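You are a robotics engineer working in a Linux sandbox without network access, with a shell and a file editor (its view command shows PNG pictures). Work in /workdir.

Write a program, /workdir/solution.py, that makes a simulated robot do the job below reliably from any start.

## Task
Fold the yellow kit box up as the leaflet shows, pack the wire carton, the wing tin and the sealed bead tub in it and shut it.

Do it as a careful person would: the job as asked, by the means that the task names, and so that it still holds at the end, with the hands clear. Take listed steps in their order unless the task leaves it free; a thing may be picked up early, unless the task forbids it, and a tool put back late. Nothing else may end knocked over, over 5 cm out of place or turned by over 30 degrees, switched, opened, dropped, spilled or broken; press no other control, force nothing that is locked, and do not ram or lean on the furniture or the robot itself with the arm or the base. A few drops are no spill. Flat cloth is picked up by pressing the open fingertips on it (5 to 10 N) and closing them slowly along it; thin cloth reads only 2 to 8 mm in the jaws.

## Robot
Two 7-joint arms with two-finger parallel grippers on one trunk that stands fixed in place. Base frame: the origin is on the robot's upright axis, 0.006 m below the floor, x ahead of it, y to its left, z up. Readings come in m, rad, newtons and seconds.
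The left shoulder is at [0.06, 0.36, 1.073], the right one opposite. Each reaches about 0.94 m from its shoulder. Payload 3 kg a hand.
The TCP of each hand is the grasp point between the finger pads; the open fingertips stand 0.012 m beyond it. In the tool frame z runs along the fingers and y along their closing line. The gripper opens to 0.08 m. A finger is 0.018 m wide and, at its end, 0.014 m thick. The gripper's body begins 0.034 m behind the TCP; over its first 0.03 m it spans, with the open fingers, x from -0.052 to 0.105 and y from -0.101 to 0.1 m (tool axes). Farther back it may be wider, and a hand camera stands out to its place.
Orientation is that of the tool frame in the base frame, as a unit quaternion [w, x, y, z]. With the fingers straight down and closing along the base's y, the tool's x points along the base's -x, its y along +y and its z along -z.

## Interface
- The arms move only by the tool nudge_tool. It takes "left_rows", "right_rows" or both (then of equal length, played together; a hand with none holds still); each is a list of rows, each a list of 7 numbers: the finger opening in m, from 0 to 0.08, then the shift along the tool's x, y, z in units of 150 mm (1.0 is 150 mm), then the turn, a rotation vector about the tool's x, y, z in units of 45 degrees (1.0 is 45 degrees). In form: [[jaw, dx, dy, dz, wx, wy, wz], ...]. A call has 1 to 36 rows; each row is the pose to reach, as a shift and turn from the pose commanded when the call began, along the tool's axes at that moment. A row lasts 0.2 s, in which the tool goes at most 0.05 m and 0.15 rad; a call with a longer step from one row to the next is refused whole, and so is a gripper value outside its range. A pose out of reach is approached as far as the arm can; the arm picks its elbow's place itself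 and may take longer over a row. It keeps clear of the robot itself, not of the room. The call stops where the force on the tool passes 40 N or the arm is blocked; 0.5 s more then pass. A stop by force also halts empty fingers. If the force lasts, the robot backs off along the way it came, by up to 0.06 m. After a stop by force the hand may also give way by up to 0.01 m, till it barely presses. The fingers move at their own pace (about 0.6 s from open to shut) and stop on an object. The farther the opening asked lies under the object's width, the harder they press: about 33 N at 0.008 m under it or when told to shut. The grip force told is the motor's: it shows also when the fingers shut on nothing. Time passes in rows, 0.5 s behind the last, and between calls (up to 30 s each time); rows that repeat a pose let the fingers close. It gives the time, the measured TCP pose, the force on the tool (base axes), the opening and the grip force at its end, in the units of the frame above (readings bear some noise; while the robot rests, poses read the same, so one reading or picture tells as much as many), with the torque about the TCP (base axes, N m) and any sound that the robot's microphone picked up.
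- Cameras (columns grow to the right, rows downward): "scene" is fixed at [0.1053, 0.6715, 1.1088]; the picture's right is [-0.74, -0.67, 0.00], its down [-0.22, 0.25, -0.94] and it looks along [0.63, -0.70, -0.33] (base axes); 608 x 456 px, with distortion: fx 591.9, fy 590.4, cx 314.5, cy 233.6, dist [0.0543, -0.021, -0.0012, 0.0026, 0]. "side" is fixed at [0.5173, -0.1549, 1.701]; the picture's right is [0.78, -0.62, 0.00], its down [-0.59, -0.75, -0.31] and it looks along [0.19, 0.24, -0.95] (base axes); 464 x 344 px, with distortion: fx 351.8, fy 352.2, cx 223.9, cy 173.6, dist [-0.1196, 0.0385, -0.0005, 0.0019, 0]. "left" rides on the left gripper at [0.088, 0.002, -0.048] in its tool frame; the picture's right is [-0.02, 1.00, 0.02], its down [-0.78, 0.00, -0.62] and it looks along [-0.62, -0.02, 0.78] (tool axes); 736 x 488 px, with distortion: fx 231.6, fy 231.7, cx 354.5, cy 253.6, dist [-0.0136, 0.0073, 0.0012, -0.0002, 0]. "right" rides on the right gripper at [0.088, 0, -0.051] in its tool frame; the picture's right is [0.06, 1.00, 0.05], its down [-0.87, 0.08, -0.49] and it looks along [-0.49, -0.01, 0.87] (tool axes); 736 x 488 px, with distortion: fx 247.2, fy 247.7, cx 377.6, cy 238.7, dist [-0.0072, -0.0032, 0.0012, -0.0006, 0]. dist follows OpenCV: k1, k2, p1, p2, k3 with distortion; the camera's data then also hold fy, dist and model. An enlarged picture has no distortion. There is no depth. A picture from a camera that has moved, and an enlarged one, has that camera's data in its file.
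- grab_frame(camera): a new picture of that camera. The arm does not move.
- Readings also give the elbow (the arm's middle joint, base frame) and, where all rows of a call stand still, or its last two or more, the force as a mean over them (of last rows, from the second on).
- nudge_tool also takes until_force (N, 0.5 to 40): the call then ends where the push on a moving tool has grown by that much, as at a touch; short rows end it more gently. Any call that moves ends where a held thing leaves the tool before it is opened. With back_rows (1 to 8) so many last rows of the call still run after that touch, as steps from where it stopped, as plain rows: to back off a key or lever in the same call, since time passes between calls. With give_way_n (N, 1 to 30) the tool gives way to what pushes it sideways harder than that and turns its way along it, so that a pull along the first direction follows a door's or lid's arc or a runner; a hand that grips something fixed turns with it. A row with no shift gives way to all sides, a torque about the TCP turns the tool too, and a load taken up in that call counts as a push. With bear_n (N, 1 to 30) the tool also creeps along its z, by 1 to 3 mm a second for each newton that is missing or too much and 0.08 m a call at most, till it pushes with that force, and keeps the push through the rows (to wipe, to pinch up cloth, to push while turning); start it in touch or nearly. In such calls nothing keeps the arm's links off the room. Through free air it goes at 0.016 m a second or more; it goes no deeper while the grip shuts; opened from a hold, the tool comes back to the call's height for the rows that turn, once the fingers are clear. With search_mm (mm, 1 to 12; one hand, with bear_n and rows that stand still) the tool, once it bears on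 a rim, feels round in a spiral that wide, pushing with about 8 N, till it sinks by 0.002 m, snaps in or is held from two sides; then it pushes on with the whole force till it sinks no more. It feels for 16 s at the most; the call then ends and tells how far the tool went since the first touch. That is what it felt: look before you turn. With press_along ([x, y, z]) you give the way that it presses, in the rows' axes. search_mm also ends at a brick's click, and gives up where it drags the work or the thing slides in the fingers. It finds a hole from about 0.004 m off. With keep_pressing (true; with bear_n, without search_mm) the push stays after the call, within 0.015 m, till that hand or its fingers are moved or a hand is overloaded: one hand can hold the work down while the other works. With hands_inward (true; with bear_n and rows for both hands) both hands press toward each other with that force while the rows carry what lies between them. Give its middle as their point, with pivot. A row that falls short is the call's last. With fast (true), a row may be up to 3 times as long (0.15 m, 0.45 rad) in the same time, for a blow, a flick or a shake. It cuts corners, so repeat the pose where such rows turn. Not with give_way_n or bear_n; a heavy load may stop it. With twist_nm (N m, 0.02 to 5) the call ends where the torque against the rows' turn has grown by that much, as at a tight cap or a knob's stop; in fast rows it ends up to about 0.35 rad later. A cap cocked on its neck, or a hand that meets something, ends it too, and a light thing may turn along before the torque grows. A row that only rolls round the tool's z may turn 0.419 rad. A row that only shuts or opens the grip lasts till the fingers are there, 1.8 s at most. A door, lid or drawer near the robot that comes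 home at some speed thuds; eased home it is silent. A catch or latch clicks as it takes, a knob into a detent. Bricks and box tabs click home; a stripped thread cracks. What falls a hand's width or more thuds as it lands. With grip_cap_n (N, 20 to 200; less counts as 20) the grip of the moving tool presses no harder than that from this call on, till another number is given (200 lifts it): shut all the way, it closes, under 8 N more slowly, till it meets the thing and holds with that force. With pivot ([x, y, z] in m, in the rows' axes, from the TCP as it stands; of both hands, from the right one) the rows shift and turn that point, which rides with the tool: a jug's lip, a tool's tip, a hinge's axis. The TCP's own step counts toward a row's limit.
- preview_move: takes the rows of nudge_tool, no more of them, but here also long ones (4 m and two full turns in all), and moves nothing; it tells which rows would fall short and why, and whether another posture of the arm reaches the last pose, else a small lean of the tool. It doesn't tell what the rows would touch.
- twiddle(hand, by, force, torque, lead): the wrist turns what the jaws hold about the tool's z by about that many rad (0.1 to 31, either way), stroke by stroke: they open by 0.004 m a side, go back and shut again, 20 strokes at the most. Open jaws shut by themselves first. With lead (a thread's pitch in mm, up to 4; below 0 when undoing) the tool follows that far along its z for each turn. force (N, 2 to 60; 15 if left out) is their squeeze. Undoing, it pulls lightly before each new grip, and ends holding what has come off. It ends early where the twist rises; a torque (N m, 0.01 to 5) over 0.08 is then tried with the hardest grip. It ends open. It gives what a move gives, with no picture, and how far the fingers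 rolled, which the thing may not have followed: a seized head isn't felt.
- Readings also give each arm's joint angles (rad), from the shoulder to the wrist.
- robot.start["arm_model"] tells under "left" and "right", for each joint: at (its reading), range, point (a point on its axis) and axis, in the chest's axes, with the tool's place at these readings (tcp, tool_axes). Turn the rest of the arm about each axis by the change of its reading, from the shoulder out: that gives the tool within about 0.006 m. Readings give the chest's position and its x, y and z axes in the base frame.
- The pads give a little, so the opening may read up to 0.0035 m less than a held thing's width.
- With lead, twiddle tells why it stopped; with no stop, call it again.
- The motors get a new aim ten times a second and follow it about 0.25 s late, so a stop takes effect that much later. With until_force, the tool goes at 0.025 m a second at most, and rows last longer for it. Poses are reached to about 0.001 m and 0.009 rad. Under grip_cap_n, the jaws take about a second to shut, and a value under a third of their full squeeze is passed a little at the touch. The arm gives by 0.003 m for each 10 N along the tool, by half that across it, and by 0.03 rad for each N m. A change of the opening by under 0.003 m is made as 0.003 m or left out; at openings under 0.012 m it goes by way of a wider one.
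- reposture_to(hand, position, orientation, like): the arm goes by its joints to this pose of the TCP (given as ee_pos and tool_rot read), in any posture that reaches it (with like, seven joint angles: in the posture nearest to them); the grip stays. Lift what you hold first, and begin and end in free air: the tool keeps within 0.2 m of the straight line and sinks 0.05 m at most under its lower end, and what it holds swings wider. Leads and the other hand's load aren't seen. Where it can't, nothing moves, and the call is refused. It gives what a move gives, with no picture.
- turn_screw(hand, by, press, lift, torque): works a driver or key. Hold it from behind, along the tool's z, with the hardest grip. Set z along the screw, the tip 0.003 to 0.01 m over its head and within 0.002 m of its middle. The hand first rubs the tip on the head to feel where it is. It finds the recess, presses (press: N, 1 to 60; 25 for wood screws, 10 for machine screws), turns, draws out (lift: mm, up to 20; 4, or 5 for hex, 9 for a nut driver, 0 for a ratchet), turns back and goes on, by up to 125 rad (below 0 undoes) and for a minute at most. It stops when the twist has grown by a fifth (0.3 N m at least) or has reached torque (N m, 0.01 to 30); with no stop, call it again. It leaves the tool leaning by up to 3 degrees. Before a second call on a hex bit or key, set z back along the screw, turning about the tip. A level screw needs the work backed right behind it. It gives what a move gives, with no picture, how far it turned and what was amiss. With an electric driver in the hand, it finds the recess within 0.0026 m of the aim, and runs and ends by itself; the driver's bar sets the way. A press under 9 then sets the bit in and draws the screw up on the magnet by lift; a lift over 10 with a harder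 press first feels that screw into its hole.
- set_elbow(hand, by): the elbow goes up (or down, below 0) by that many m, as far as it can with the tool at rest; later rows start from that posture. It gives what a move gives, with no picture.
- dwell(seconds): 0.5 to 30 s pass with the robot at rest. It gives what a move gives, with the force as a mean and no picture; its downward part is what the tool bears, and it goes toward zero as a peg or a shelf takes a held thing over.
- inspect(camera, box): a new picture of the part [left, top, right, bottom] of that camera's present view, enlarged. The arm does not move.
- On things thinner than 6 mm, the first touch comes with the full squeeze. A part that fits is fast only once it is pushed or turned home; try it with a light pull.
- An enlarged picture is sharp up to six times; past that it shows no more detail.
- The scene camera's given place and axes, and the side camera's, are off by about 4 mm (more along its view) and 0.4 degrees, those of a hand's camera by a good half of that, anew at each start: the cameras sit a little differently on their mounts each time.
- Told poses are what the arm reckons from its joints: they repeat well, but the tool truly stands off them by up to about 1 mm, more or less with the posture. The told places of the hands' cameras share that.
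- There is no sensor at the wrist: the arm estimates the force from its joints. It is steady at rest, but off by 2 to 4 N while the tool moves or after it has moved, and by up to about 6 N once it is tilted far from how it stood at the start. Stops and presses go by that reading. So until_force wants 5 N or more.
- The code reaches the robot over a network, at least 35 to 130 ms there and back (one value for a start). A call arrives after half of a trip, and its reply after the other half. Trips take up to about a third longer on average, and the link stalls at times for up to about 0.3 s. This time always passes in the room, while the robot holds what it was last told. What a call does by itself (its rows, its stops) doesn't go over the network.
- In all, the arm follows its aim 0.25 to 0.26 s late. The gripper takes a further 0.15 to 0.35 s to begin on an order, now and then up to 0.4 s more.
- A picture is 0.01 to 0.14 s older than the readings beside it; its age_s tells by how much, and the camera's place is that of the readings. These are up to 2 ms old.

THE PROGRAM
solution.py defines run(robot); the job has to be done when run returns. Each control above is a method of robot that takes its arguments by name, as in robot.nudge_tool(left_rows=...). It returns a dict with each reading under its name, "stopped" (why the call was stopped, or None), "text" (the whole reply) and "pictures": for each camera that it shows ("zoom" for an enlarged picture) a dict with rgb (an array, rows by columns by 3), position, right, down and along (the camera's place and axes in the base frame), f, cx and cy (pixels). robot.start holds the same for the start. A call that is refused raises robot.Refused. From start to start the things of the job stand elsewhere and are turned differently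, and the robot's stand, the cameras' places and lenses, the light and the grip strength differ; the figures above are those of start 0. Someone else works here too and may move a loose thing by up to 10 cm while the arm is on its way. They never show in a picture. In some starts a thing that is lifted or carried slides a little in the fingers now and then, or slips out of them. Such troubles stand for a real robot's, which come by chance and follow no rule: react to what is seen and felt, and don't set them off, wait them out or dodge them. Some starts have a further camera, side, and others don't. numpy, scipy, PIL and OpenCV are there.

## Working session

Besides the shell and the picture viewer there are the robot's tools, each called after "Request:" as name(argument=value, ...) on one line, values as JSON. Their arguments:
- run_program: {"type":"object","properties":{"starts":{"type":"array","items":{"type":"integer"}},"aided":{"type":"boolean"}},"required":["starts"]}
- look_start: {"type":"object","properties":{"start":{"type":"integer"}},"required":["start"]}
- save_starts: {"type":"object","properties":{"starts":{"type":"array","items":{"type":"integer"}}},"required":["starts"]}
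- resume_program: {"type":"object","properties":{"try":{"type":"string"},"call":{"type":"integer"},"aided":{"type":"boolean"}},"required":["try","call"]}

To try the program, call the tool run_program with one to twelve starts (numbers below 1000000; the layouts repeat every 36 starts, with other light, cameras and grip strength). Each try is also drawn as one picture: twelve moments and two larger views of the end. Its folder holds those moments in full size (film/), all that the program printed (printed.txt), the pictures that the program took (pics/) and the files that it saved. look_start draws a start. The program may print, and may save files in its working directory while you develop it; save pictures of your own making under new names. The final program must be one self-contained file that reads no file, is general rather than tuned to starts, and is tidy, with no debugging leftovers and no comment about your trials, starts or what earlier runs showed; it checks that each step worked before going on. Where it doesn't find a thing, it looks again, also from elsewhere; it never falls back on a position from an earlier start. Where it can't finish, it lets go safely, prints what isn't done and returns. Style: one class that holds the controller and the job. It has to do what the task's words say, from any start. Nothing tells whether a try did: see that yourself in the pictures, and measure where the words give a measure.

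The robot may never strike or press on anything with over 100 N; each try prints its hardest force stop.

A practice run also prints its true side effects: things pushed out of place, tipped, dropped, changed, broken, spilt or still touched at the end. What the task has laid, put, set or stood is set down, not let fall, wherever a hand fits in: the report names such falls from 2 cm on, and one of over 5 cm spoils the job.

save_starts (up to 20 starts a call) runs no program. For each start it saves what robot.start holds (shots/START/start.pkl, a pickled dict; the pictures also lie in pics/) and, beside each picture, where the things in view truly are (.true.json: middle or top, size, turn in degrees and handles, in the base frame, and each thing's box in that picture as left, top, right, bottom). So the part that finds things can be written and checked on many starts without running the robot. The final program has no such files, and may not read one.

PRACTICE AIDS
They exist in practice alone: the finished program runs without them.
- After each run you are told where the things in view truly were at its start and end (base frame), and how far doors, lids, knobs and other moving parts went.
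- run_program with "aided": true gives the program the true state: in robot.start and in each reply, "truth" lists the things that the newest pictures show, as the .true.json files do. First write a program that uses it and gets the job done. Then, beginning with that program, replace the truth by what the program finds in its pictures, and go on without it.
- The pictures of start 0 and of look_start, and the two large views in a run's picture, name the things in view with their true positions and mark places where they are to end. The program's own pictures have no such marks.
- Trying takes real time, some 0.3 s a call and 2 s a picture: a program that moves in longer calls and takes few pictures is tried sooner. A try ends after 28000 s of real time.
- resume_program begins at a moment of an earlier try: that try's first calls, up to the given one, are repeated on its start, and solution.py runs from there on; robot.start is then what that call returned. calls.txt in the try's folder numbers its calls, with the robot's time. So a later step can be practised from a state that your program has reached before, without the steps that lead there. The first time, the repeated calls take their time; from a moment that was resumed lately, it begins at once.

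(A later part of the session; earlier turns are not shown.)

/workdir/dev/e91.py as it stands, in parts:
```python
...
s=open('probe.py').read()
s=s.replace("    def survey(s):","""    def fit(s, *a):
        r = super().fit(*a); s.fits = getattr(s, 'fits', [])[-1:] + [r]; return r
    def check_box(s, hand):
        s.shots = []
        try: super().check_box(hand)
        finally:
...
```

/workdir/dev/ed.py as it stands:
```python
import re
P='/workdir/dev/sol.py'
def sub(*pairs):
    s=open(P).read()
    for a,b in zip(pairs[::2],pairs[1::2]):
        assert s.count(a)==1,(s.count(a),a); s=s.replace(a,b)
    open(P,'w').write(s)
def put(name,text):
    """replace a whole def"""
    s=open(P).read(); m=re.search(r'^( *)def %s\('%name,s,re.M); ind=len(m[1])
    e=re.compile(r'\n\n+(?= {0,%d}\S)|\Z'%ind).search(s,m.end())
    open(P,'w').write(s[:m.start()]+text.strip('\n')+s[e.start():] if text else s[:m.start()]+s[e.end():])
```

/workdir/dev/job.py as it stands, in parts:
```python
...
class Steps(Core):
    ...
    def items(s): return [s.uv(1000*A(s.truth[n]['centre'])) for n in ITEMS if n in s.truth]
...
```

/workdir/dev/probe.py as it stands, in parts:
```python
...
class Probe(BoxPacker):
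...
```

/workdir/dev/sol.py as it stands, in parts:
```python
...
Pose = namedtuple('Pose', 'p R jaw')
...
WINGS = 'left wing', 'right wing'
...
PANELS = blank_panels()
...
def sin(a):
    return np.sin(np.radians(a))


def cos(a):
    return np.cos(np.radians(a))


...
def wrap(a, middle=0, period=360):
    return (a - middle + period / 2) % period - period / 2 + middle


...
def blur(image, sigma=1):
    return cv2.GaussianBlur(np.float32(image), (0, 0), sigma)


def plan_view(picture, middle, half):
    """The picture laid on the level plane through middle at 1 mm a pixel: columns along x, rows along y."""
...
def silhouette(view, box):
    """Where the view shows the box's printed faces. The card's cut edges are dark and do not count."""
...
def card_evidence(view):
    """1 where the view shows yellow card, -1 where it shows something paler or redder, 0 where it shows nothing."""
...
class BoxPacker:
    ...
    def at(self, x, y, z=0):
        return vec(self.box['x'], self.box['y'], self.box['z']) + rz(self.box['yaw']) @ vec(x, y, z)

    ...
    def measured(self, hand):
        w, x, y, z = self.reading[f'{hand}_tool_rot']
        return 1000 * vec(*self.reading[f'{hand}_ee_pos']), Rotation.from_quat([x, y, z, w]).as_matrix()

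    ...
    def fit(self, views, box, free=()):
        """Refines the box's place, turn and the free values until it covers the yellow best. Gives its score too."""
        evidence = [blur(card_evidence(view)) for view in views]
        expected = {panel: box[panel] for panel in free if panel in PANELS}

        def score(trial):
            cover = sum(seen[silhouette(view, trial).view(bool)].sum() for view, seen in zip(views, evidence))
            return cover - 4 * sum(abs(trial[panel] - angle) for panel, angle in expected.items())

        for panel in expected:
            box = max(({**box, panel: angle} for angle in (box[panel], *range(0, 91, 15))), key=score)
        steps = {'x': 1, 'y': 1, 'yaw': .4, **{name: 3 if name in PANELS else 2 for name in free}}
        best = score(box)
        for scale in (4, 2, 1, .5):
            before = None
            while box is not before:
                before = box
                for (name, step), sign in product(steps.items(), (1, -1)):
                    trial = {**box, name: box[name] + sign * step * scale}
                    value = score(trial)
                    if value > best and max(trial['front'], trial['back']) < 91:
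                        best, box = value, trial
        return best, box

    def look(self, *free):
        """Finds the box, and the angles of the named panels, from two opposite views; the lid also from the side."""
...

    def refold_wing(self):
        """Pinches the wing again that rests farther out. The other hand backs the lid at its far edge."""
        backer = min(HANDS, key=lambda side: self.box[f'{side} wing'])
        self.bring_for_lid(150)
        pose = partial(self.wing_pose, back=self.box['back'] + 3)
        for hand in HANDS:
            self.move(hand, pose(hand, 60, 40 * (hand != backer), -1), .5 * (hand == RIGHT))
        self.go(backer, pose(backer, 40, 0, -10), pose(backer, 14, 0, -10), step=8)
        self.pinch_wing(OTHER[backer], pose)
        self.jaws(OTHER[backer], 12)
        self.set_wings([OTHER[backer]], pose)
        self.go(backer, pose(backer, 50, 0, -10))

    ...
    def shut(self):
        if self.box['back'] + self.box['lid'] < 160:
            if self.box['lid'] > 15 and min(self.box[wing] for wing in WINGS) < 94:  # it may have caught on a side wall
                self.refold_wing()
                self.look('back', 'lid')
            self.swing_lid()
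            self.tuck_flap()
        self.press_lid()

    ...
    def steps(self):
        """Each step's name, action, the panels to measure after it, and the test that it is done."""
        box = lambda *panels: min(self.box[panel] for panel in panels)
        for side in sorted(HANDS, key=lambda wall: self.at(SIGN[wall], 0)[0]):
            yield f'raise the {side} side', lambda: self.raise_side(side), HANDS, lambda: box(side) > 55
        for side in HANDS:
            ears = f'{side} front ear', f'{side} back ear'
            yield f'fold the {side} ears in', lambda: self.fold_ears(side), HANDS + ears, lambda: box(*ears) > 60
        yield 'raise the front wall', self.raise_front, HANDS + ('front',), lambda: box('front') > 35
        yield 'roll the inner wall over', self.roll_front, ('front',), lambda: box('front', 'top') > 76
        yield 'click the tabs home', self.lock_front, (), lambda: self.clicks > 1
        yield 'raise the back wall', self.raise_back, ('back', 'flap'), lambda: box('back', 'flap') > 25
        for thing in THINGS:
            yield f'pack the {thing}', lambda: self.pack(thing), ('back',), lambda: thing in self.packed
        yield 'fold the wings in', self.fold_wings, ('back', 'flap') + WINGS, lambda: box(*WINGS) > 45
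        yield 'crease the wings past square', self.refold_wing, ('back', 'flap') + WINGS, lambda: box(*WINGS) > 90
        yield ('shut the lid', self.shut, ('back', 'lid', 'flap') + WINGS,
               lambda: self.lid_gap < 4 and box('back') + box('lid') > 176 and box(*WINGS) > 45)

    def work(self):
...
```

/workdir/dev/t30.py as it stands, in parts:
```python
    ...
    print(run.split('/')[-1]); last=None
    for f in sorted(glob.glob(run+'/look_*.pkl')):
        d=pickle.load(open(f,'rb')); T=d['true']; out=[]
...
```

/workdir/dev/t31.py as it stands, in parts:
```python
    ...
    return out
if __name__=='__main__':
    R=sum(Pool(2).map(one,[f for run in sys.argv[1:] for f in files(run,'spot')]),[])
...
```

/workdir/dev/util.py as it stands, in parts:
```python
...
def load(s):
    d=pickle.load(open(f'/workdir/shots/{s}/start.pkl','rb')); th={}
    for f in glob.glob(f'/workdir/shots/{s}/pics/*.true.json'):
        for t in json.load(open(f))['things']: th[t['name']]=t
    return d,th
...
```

```bash
cd /workdir && cut -c1-150 runs/091_start26/log.txt | sed "s/stopped in//; s/; the commanded.*//"; grep refold_wing runs/091_start26/full.txt | grep -v bring_for | sed "s/refold_wing//; s/stopped in.*measured one//" | cut -c1-110
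```

```text
== 534 t=1144 crease the wings past square
 550 look 620,30,66 err 0.3 -0.9 0.0
 579 look 621,23,68 err 0.3 -1.4 -0.4 ba=40/42 fl=46/45 lw=98/98 rw=94/96
== 579 t=1242 shut the lid
 595 look 624,117,66 err 0.0 -0.6 0.0
 639 look 629,115,61 err 0.0 -0.6 -0.6 ba=87/87 li=97/93 fl=86/86 lw=98/97 rw=94/95
END 644 t=1384
  x=629 y=116 z=746 ya=62 fl=86 lw=97 li=93 rw=95 lbe=89 to=81 le=91 ba=87 rbe=90 in=98 ri=89 fr=89 lfe=90
551 :808 move l F2 o0.0 e0  
552 :808 move l F4 o0.0  
553 :808 move l F2 o0.0 e1  
554 :808 move r F1 o39.5 e0  
555 :808 move r F6 o39.5  
556 :808 move r F5 o39.5 e0  lfe=90
557 :809 go l F3 o0.0 e0  
558 :810 pinch_wing r F8 o39.5 e1  lw=113
559 :810 pinch_wing r F7 o30.8 e0  
560 :810 pinch_wing r F9 o30.2 e0  x=625 y=35 lw=133
561 :810 pinch_wing r F7 o21.3 e1  y=27 lw=149 li=3
562 :810 pinch_wing r F8 o15.4 e0  lw=159
563 :810 pinch_wing r F7 o15.7 e1  
564 :811 jaws r F6 o9.5 e1  lw=169 li=0
565 :812 set_wings   lw=166
566 :812 set_wings r F5 o15.7 e0  x=620 y=24 lw=160
567 :812 set_wings r F5 o28.3 e1  lw=138
568 :812 set_wings r F6 o70.0 e0  lw=98
569 :812 set_wings r F7 o70.0 e1  
570 :813 go l F4 o0.0 e0  
```

```bash
cd /workdir/dev && cat > extra.py <<'EOF'

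_survey = Probe.survey
def survey(s):
    _survey(s); s.pose = {h: Pose(*s.measured(h), 80) for h in HANDS}; s.box.update(y=116); s.last_seen = dict(s.box)
    s.look('back', 'lid', 'flap', *WINGS)
Probe.survey = survey
EOF
./B state=088_start26:562 extra
```

```text
(no output)
```

Request:
resume_program(try="087_start26", call=620, aided=true)

```text
start 26: the program ran to its end; ended at 1689 s after 216 calls; force stops 3, the hardest at 46 N; side effects: none; picture: runs/092_start26/film.png
truly, at the start (base frame, m): yellow kit box middle [0.731, 0.209, 0.748], turned 3.0 degrees; wire carton middle [0.688, -0.078, 0.755], turned 152.0 degrees; yellow kit box inside top [0.731, 0.211, 0.749], turned 3.0 degrees; wing tin middle [0.587, -0.03, 0.755], turned 94.0 degrees; sealed bead tub middle [0.844, -0.078, 0.755], turned -48.0 degrees; round punch middle [0.654, -0.151, 0.775], turned -93.0 degrees; guide plate middle [0.647, -0.336, 0.753], turned -91.0 degrees; round punch middle [0.61, -0.149, 0.775], turned -93.0 degrees; round punch middle [0.698, -0.154, 0.775], turned -93.0 degrees; cutter die middle [0.736, -0.324, 0.772], turned -92.0 degrees; round punch middle [0.743, -0.156, 0.775], turned -93.0 degrees; punch stand middle [0.72, -0.155, 0.754], turned -93.0 degrees; round punch middle [0.787, -0.158, 0.775], turned -93.0 degrees; can strip middle [0.823, -0.328, 0.759], turned -87.0 degrees; round punch middle [0.831, -0.16, 0.775], turned -93.0 degrees; strip rest middle [0.823, -0.328, 0.752], turned -87.0 degrees
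truly, at the end (base frame, m): yellow kit box middle [0.626, 0.116, 0.748], turned 60.0 degrees; yellow kit box inside top [0.624, 0.117, 0.749], turned 60.0 degrees; round punch middle [0.61, -0.149, 0.775], turned -93.0 degrees; yellow kit box back wall middle [0.563, 0.152, 0.77], turned to 87.3 degrees (shut 90.0, open 0.0); guide plate middle [0.647, -0.336, 0.753], turned -91.0 degrees; round punch middle [0.654, -0.151, 0.775], turned -93.0 degrees; yellow kit box right lid wing middle [0.657, 0.18, 0.775], turned to 95.1 degrees (shut 90.0, open 0.0); yellow kit box right side middle [0.664, 0.183, 0.77], turned to 89.3 degrees (shut 90.0, open 0.0); yellow kit box lid middle [0.62, 0.12, 0.792], turned to 93.5 degrees (shut 90.0, open 0.0); round punch middle [0.698, -0.154, 0.775], turned -93.0 degrees; cutter die middle [0.736, -0.324, 0.772], turned -92.0 degrees; round punch middle [0.743, -0.156, 0.775], turned -93.0 degrees; punch stand middle [0.72, -0.155, 0.754], turned -93.0 degrees; yellow kit box left lid wing middle [0.587, 0.058, 0.775], turned to 98.6 degrees (shut 90.0, open 0.0); yellow kit box wall top middle [0.685, 0.082, 0.793], turned to 80.7 degrees (shut 90.0, open 0.0); round punch middle [0.787, -0.158, 0.775], turned -93.0 degrees
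truly, parts that move: yellow kit box left lid wing turns from 90 (shut) to 0 (open) degrees: 154.7 at the start, 69.6 to 167.1 on the way, 98.6 at the end; yellow kit box right lid wing turns from 90 (shut) to 0 (open) degrees: 160.7 at the start, 95.1 to 160.7 on the way, 95.1 at the end; yellow kit box lid turns from 90 (shut) to 0 (open) degrees: 3.1 at the start, 0.4 to 93.5 on the way, 93.5 at the end; yellow kit box lid flap turns from 90 (shut) to 0 (open) degrees: 45.5 at the start, 45.3 to 91.4 on the way, 86.1 at the end; yellow kit box back wall turns from 90 (shut) to 0 (open) degrees: 50.7 at the start, 40.9 to 91 on the way, 87.3 at the end; yellow kit box left back ear turns from 90 (shut) to 0 (open) degrees: 92 at the start, 89.2 to 101.3 on the way, 89.3 at the end; yellow kit box right back ear turns from 90 (shut) to 0 (open) degrees: 94.7 at the start, 89.2 to 101.5 on the way, 89.5 at the end; yellow kit box left side turns from 90 (shut) to 0 (open) degrees: 89.8 at the start, 88.2 to 91.6 on the way, 89.3 at the end
```

```bash
cd /workdir && cut -c1-150 runs/092_start26/log.txt | sed "s/stopped in//; s/; the commanded.*//"; grep refold_wing runs/092_start26/full.txt | sed "s/refold_wing//; s/stopped in.*measured one//" | grep "=" | cut -c1-110
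```

```text
 568 look 697,94,31 err 5.9 -8.5 -0.8 ba=54/46 li=3/20 fl=54/45 lw=75/78 rw=103/96
== 568 t=1250 shut the lid
 584 look 623,119,65 err 7.5 -2.6 -0.8 li=3/20
 ! 595 shut:998 swing_lid l F4 o0.0 e27  row 6 (left hand): the force on the tool passed its limit at 46 N (the readings are from after the 
 SETBACK 595 ['shut:998', 'swing_lid:1017']  row 6 (left hand): the force on the tool passed its limit at 46 N (the readings are from 
 609 look 697,94,36 err 13.5 -18.1 -2.0 ba=45/47 li=10/21 fl=52/45 lw=69/72 rw=103/96
 625 look 613,123,66 err 10.0 -4.1 -0.2 li=15/21
 641 look 625,117,65 err 11.0 -5.6 -0.6 li=15/21
 ! 652 shut:998 swing_lid l F5 o0.0 e27  row 5 (left hand): the force on the tool passed its limit at 45 N (the readings are from after the 
 SETBACK 652 ['shut:998', 'swing_lid:1017']  row 5 (left hand): the force on the tool passed its limit at 45 N (the readings are from 
 666 look 687,109,37 err 6.5 -7.6 -1.0 ba=36/46 li=27/22 fl=51/45 lw=70/71 rw=91/96
 682 look 612,33,66 err 1.4 -1.5 0.2 li=30/22
 711 look 607,15,64 err 1.9 -1.5 -0.2 ba=36/46 li=30/22
 727 look 623,119,66 err -1.0 -0.1 -0.4 li=30/22
 771 look 627,116,60 err 0.5 -0.1 -0.2 ba=87/87 li=96/94 fl=86/86 lw=97/99 rw=91/95
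END 776 t=1689
  x=626 y=116 z=746 ya=60 fl=86 rw=95 lw=99 li=94 to=81 rbe=90 lbe=89 in=98 le=89 ba=87 ri=89 fr=89 lfe=90
673 shut:996  l F3 o2.8 g21 e1  x=611 y=35 ya=66
690 shut:996  r F9 o40.0 e2  lw=118
692 shut:996  r F9 o30.2 e1  x=617 y=39 lw=144
693 shut:996  r F8 o22.4 e0  y=34 lw=147 ba=43
694 shut:996  r F8 o14.6 e1  lw=161
695 shut:996  r F8 o14.3 e1  x=613
696 shut:996  r F6 o11.5 e1  lw=167
698 shut:996  r F6 o14.3 e1  x=607 y=30 lw=162
699 shut:996  r F6 o26.6 e1  y=25 lw=141
700 shut:996  r F5 o69.7 e0  y=17 lw=100 ba=46
```

```bash
cd /workdir/dev && cat > t41.py <<'EOF'
"""replay looks with other priors"""
import pickle,sys,glob
from sol import *
def replay(f,**prior):
    d=pickle.load(open(f,'rb')); b=BoxPacker.__new__(BoxPacker); vars(b).update(d['before']); b.box.update(prior)
    shots=[{**s,'rgb':cv2.imdecode(s['png'],1)} for s in d['shots']]; it=iter(shots+shots[-2:]*3)
    b.picture_over=lambda *a: next(it); free=d['args'][0]; b.look(*free); T=d['true']
    return [round(wrap(b.box[a]-T[a]),1) for a in('x','y','yaw')],[f'{b.box[p]:.0f}/{T[p]:.0f}' for p in free]
if __name__=='__main__':
    for n in (568,609,666):
        for prior in ({},dict(back=47,lid=25,flap=46),dict(back=50,lid=37,flap=46)):
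            print(n,prior,*replay(f'/workdir/runs/092_start26/look_{n}.pkl',**prior))
EOF
python3 t41.py | sed "s/np.float64//g"; cp sol.py sol_092.py; python3 - <<'EOF'
from ed import *
sub("""        steps = {'x': 1, 'y': 1, 'yaw': .4, **{name: 3 if name in PANELS else 2 for name in free}}
""","""        steps = [{'x': 1}, {'y': 1}, {'yaw': .4}, *({name: 3 if name in PANELS else 2} for name in free)]
        if {'back', 'lid'} <= set(free):
            steps.append({'back': 3, 'lid': -4})
""","""                for (name, step), sign in product(steps.items(), (1, -1)):
                    trial = {**box, name: box[name] + sign * step * scale}
""","""                for step, sign in product(steps, (1, -1)):
                    trial = {**box, **{name: box[name] + sign * scale * size for name, size in step.items()}}
""")
EOF
echo; python3 t41.py | sed "s/np.float64//g"
```

```text
568 {} [(5.9), -8.5, (-0.8)] ['54/46', '3/20', '54/45', '75/78', '103/96']
568 {'back': 47, 'lid': 25, 'flap': 46} [(5.9), -8.5, (-0.8)] ['54/46', '3/20', '54/45', '75/78', '103/96']
568 {'back': 50, 'lid': 37, 'flap': 46} [(5.9), -8.5, (-0.8)] ['54/46', '3/20', '54/45', '75/78', '103/96']
609 {} [(13.5), (-18.1), (-2.0)] ['45/47', '10/21', '52/45', '69/72', '103/96']
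609 {'back': 47, 'lid': 25, 'flap': 46} [(11.5), (-14.6), (-2.0)] ['32/47', '28/21', '48/45', '70/72', '96/96']
609 {'back': 50, 'lid': 37, 'flap': 46} [(3.5), (-4.6), (-0.8)] ['30/47', '37/21', '45/45', '69/72', '82/96']
666 {} [(6.5), (-7.6), (-1.0)] ['36/46', '27/22', '51/45', '70/71', '91/96']
666 {'back': 47, 'lid': 25, 'flap': 46} [(6.5), (-7.6), (-1.0)] ['36/46', '27/22', '51/45', '70/71', '91/96']
666 {'back': 50, 'lid': 37, 'flap': 46} [(4.0), (-4.1), (-0.4)] ['30/46', '37/22', '45/45', '70/71', '84/96']

568 {} [(5.9), -9.0, (-1.0)] ['50/46', '8/20', '56/45', '74/78', '100/96']
568 {'back': 47, 'lid': 25, 'flap': 46} [(5.9), -9.0, (-1.0)] ['50/46', '8/20', '56/45', '74/78', '100/96']
568 {'back': 50, 'lid': 37, 'flap': 46} [(5.9), -9.0, (-1.0)] ['50/46', '8/20', '56/45', '74/78', '100/96']
609 {} [(13.5), (-17.6), (-1.2)] ['39/47', '18/21', '51/45', '70/72', '96/96']
609 {'back': 47, 'lid': 25, 'flap': 46} [(11.5), (-14.6), (-2.0)] ['32/47', '28/21', '48/45', '70/72', '96/96']
609 {'back': 50, 'lid': 37, 'flap': 46} [(3.5), (-4.6), (-0.8)] ['30/47', '37/21', '45/45', '69/72', '82/96']
666 {} [(8.5), (-9.6), (-0.2)] ['46/46', '14/22', '52/45', '70/71', '98/96']
666 {'back': 47, 'lid': 25, 'flap': 46} [(8.5), (-9.6), (-0.2)] ['46/46', '14/22', '52/45', '70/71', '98/96']
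666 {'back': 50, 'lid': 37, 'flap': 46} [(4.0), (-4.1), (-0.4)] ['30/46', '37/22', '45/45', '70/71', '84/96']
```

```bash
cd /workdir/dev && cat > t42.py <<'EOF'
import pickle,sys
from sol import *
out=[]
for n in (568,609):
    d=pickle.load(open(f'/workdir/runs/092_start26/look_{n}.pkl','rb')); b=BoxPacker.__new__(BoxPacker); vars(b).update(d['after'])
    T={**b.box,**{k:v for k,v in d['true'].items() if k in b.box and k!='z'}}
    vs=[plan_view({**s,'rgb':cv2.imdecode(s['png'],1)},b.at(0,40),400) for s in d['shots'][-2:]]
    for box in (b.box,T): print(n,[round(blur(card_evidence(v))[silhouette(v,box)>0].sum()) for v in vs])
    for v in vs:
        im=cv2.cvtColor(np.uint8(127+127*card_evidence(v)),cv2.COLOR_GRAY2BGR)
        for box,c in ((b.box,(0,0,255)),(T,(0,200,0))): cv2.drawContours(im,cv2.findContours(silhouette(v,box),cv2.RETR_EXTERNAL,1)[0],-1,c,2)
        out.append(cv2.resize(im,None,fx=.42,fy=.42,interpolation=cv2.INTER_AREA))
cv2.imwrite('/tmp/a.png',np.hstack(out))
EOF
python3 t42.py
```

```text
568 [37484, 61392]
568 [40697, 62260]
609 [33428, 51629]
609 [40082, 56932]
```

View /tmp/a.png

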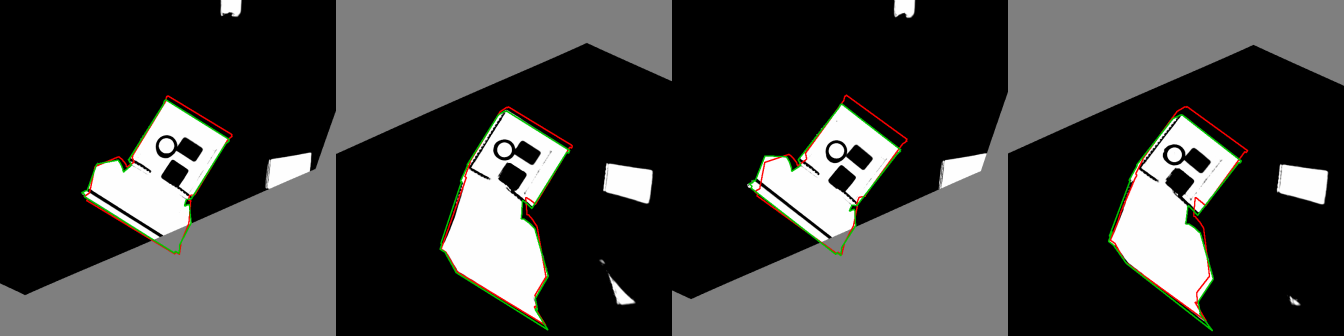

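```bash
cd /workdir/dev && python3 - <<'EOF'
from ed import *
sub("""        if {'back', 'lid'} <= set(free):
            steps.append({'back': 3, 'lid': -4})
""","""        if 'lid' in free:  # steps that leave the lid's far edge where it is
            steps.append({'lid': 1, 'x': -2.5 * sin(box['yaw']), 'y': 2.5 * cos(box['yaw'])})
            steps.append({'lid': 4, 'back': -3})
""")
EOF
python3 t41.py | sed "s/np.float64//g"; cat > t43.py <<'EOF'
from t41 import *
from multiprocessing import Pool
def f(d):
    x=sorted(glob.glob(d+'/look_*.pkl'))[-1]; D=pickle.load(open(x,'rb')); D['args']=(('back','lid','flap')+WINGS,{}); t='/tmp/'+d[-6:]+d[14:17]+'.pkl'; pickle.dump(D,open(t,'wb'))
    return d[14:],*replay(t)
if __name__=='__main__':
    for n in (584,625,641,682,711): print(n,*replay(f'/workdir/runs/092_start26/look_{n}.pkl'))
    for r in Pool(4).map(f,sorted(glob.glob('/workdir/runs/08[568]_*'))): print(*r)
EOF
python3 t43.py | sed "s/np.float64//g; s/[()']//g"
```

```text
568 {} [(1.4), (-0.4), (-1.0)] ['21/46', '48/20', '36/45', '72/78', '84/96']
568 {'back': 47, 'lid': 25, 'flap': 46} [(1.5), (-2.0), (-1.2)] ['30/46', '36/20', '45/45', '72/78', '86/96']
568 {'back': 50, 'lid': 37, 'flap': 46} [(1.4), (-0.4), (-1.0)] ['21/46', '48/20', '36/45', '72/78', '84/96']
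609 {} [(0.6), (-1.0), (-1.0)] ['10/47', '62/21', '32/45', '68/72', '54/96']
609 {'back': 47, 'lid': 25, 'flap': 46} [(1.3), (-1.2), (-0.6)] ['30/47', '40/21', '42/45', '69/72', '84/96']
609 {'back': 50, 'lid': 37, 'flap': 46} [(1.0), (-1.6), (-0.8)] ['36/47', '33/21', '45/45', '69/72', '90/96']
666 {} [(2.3), (-1.3), (-1.4)] ['22/46', '46/22', '44/45', '70/71', '78/96']
666 {'back': 47, 'lid': 25, 'flap': 46} [(1.6), (-0.7), (0.0)] ['30/46', '40/22', '40/45', '69/71', '85/96']
666 {'back': 50, 'lid': 37, 'flap': 46} [(2.0), (-1.1), (-0.4)] ['28/46', '41/22', '42/45', '69/71', '82/96']
584 [0.0, -0.1, -0.6] [14/20]
625 [1.1, 0.4, -0.2] [14/21]
641 [1.3, -0.5, -0.2] [19/21]
682 [0.4, -0.7, 0.0] [13/22]
711 [1.9, -1.5, -0.2] [36/46, 30/22]
085_start217 [-0.6, -1.1, -0.6] [87/87, 98/93, 86/86, 93/93, 91/91]
085_start218 [-1.5, 0.7, 0.4] [90/87, 108/93, 86/86, 98/94, 110/91]
085_start225 [-0.0, -1.8, -0.0] [88/87, 94/93, 86/86, 94/94, 97/96]
085_start227 [-0.0, 0.9, 0.2] [90/87, 96/94, 86/86, 93/96, 97/97]
085_start229 [1.0, 0.7, 0.2] [88/87, 102/94, 86/86, 99/94, 94/91]
085_start234 [-1.1, 0.7, 0.4] [90/87, 92/94, 86/86, 88/89, 97/94]
086_start252 [-0.8, 0.8, 0.0] [90/87, 90/93, 86/86, 96/96, 96/96]
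086_start255 [-2.1, 0.6, 0.2] [90/87, 90/93, 86/86, 93/94, 97/96]
086_start257 [-1.1, 0.2, -0.6] [87/87, 102/94, 86/86, 96/94, 92/90]
086_start260 [0.9, 1.2, -0.4] [88/87, 100/93, 86/86, 100/95, 99/95]
086_start262 [-0.2, -0.8, -0.4] [87/87, 92/93, 86/86, 90/90, 96/94]
086_start264 [1.0, 0.1, 0.5] [87/87, 96/94, 86/86, 96/95, 97/95]
086_start266 [0.2, 1.1, 0.2] [87/87, 109/94, 86/86, 94/95, 106/97]
086_start269 [-1.5, -0.6, 0.2] [88/87, 94/93, 86/86, 92/92, 94/94]
088_start26 [0.4, -0.0, -0.0] [87/87, 97/94, 86/86, 94/94, 92/92]
088_start29 [-1.1, 0.8, 0.2] [88/87, 91/94, 86/85, 93/96, 94/96]
```

```bash
cd /workdir/dev && python3 - <<'EOF'
from ed import *
sub("""        if 'lid' in free:  # steps that leave the lid's far edge where it is
            steps.append({'lid': 1, 'x': -2.5 * sin(box['yaw']), 'y': 2.5 * cos(box['yaw'])})
            steps.append({'lid': 4, 'back': -3})
""","""        if 'lid' in free:  # a step that leaves the lid's far edge where it is
            steps.append({'lid': 1, 'x': -2.5 * sin(box['yaw']), 'y': 2.5 * cos(box['yaw'])})
""",
"""        yield ('shut the lid', self.shut, ('back', 'lid', 'flap') + WINGS,
               lambda: self.lid_gap < 4 and box('back') + box('lid') > 176 and box(*WINGS) > 45)
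""","""        yield ('shut the lid', self.shut, ('lid', 'flap') + WINGS,
               lambda: self.lid_gap < 4 and box('back') + box('lid') > 176 and box(*WINGS) > 45)
""",
"""            if self.box['lid'] > 15 and min(self.box[wing] for wing in WINGS) < 94:  # it may have caught on a side wall
                self.refold_wing()
                self.look('back', 'lid')
""","""            if min(self.box[wing] for wing in WINGS) < 88:  # it has caught on a side wall
                self.refold_wing()
                self.look('lid')
""")
EOF
cat > t43.py <<'EOF'
from t41 import *
from multiprocessing import Pool
def g(x,**prior):
    D=pickle.load(open(x,'rb')); D['args']=(('lid','flap')+WINGS,{}); t='/tmp/'+x[14:].replace('/','_'); pickle.dump(D,open(t,'wb'))
    return x[14:-4],*replay(t,**prior)
def f(d): return g(sorted(glob.glob(d+'/look_*.pkl'))[-1])
if __name__=='__main__':
    for n in (568,609,666):
        for p in (dict(back=41,lid=0),dict(back=50,lid=37)): print(*g(f'/workdir/runs/092_start26/look_{n}.pkl',**p))
    for r in Pool(4).map(f,sorted(glob.glob('/workdir/runs/08[4568]_*'))): print(r[0][:12],*r[2],end='; ')
EOF
python3 t43.py | sed "s/np.float64//g; s/[()']//g"; echo; grep -l "look.*li=[0-9]*/[1-7][0-9] " ../runs/0[678]*/log.txt
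```

```text
092_start26/look_568 [1.4, -1.1, -0.2] [25/20, 46/45, 74/78, 96/96]
092_start26/look_568 [1.4, -1.1, -0.2] [25/20, 50/45, 74/78, 92/96]
092_start26/look_609 [-0.5, -0.4, -0.6] [12/21, 51/45, 75/72, 103/96]
092_start26/look_609 [-0.5, -0.4, -0.6] [12/21, 51/45, 75/72, 103/96]
092_start26/look_666 [1.5, -0.7, 0.4] [28/22, 45/45, 69/71, 94/96]
092_start26/look_666 [2.0, -1.2, 0.2] [22/22, 50/45, 69/71, 97/96]
084_start181 94/93 86/86 98/95 98/96; 084_start183 94/93 86/86 94/96 91/95; 084_start186 103/94 86/86 88/91 98/95; 084_start188 103/94 86/86 96/94 97/94; 084_start196 112/93 86/86 92/92 112/98; 084_start199 114/94 86/86 96/94 114/95; 084_start54/ 105/93 86/86 96/97 98/96; 084_start90/ 106/94 86/86 90/94 102/94; 085_start217 98/93 86/86 93/93 91/91; 085_start218 112/93 86/86 98/94 112/91; 085_start225 103/93 86/86 94/94 97/96; 085_start227 114/94 86/86 93/96 115/97; 085_start229 103/94 86/86 99/94 94/91; 085_start234 104/94 86/86 88/89 97/94; 086_start252 114/93 86/86 96/96 112/96; 086_start255 106/93 86/86 93/94 100/96; 086_start257 102/94 86/86 96/94 92/90; 086_start260 109/93 86/86 100/95 105/95; 086_start262 92/93 86/86 90/90 96/94; 086_start264 96/94 86/86 96/95 97/95; 086_start266 109/94 86/86 94/95 106/97; 086_start269 96/93 86/86 92/92 94/94; 088_start26/ 97/94 86/86 94/94 92/92; 088_start29/ 97/94 86/85 93/96 94/96; 
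```

```bash
cd /workdir && dev/B && cp dev/sol.py dev/sol_093.py
```

```text
(no output)
```

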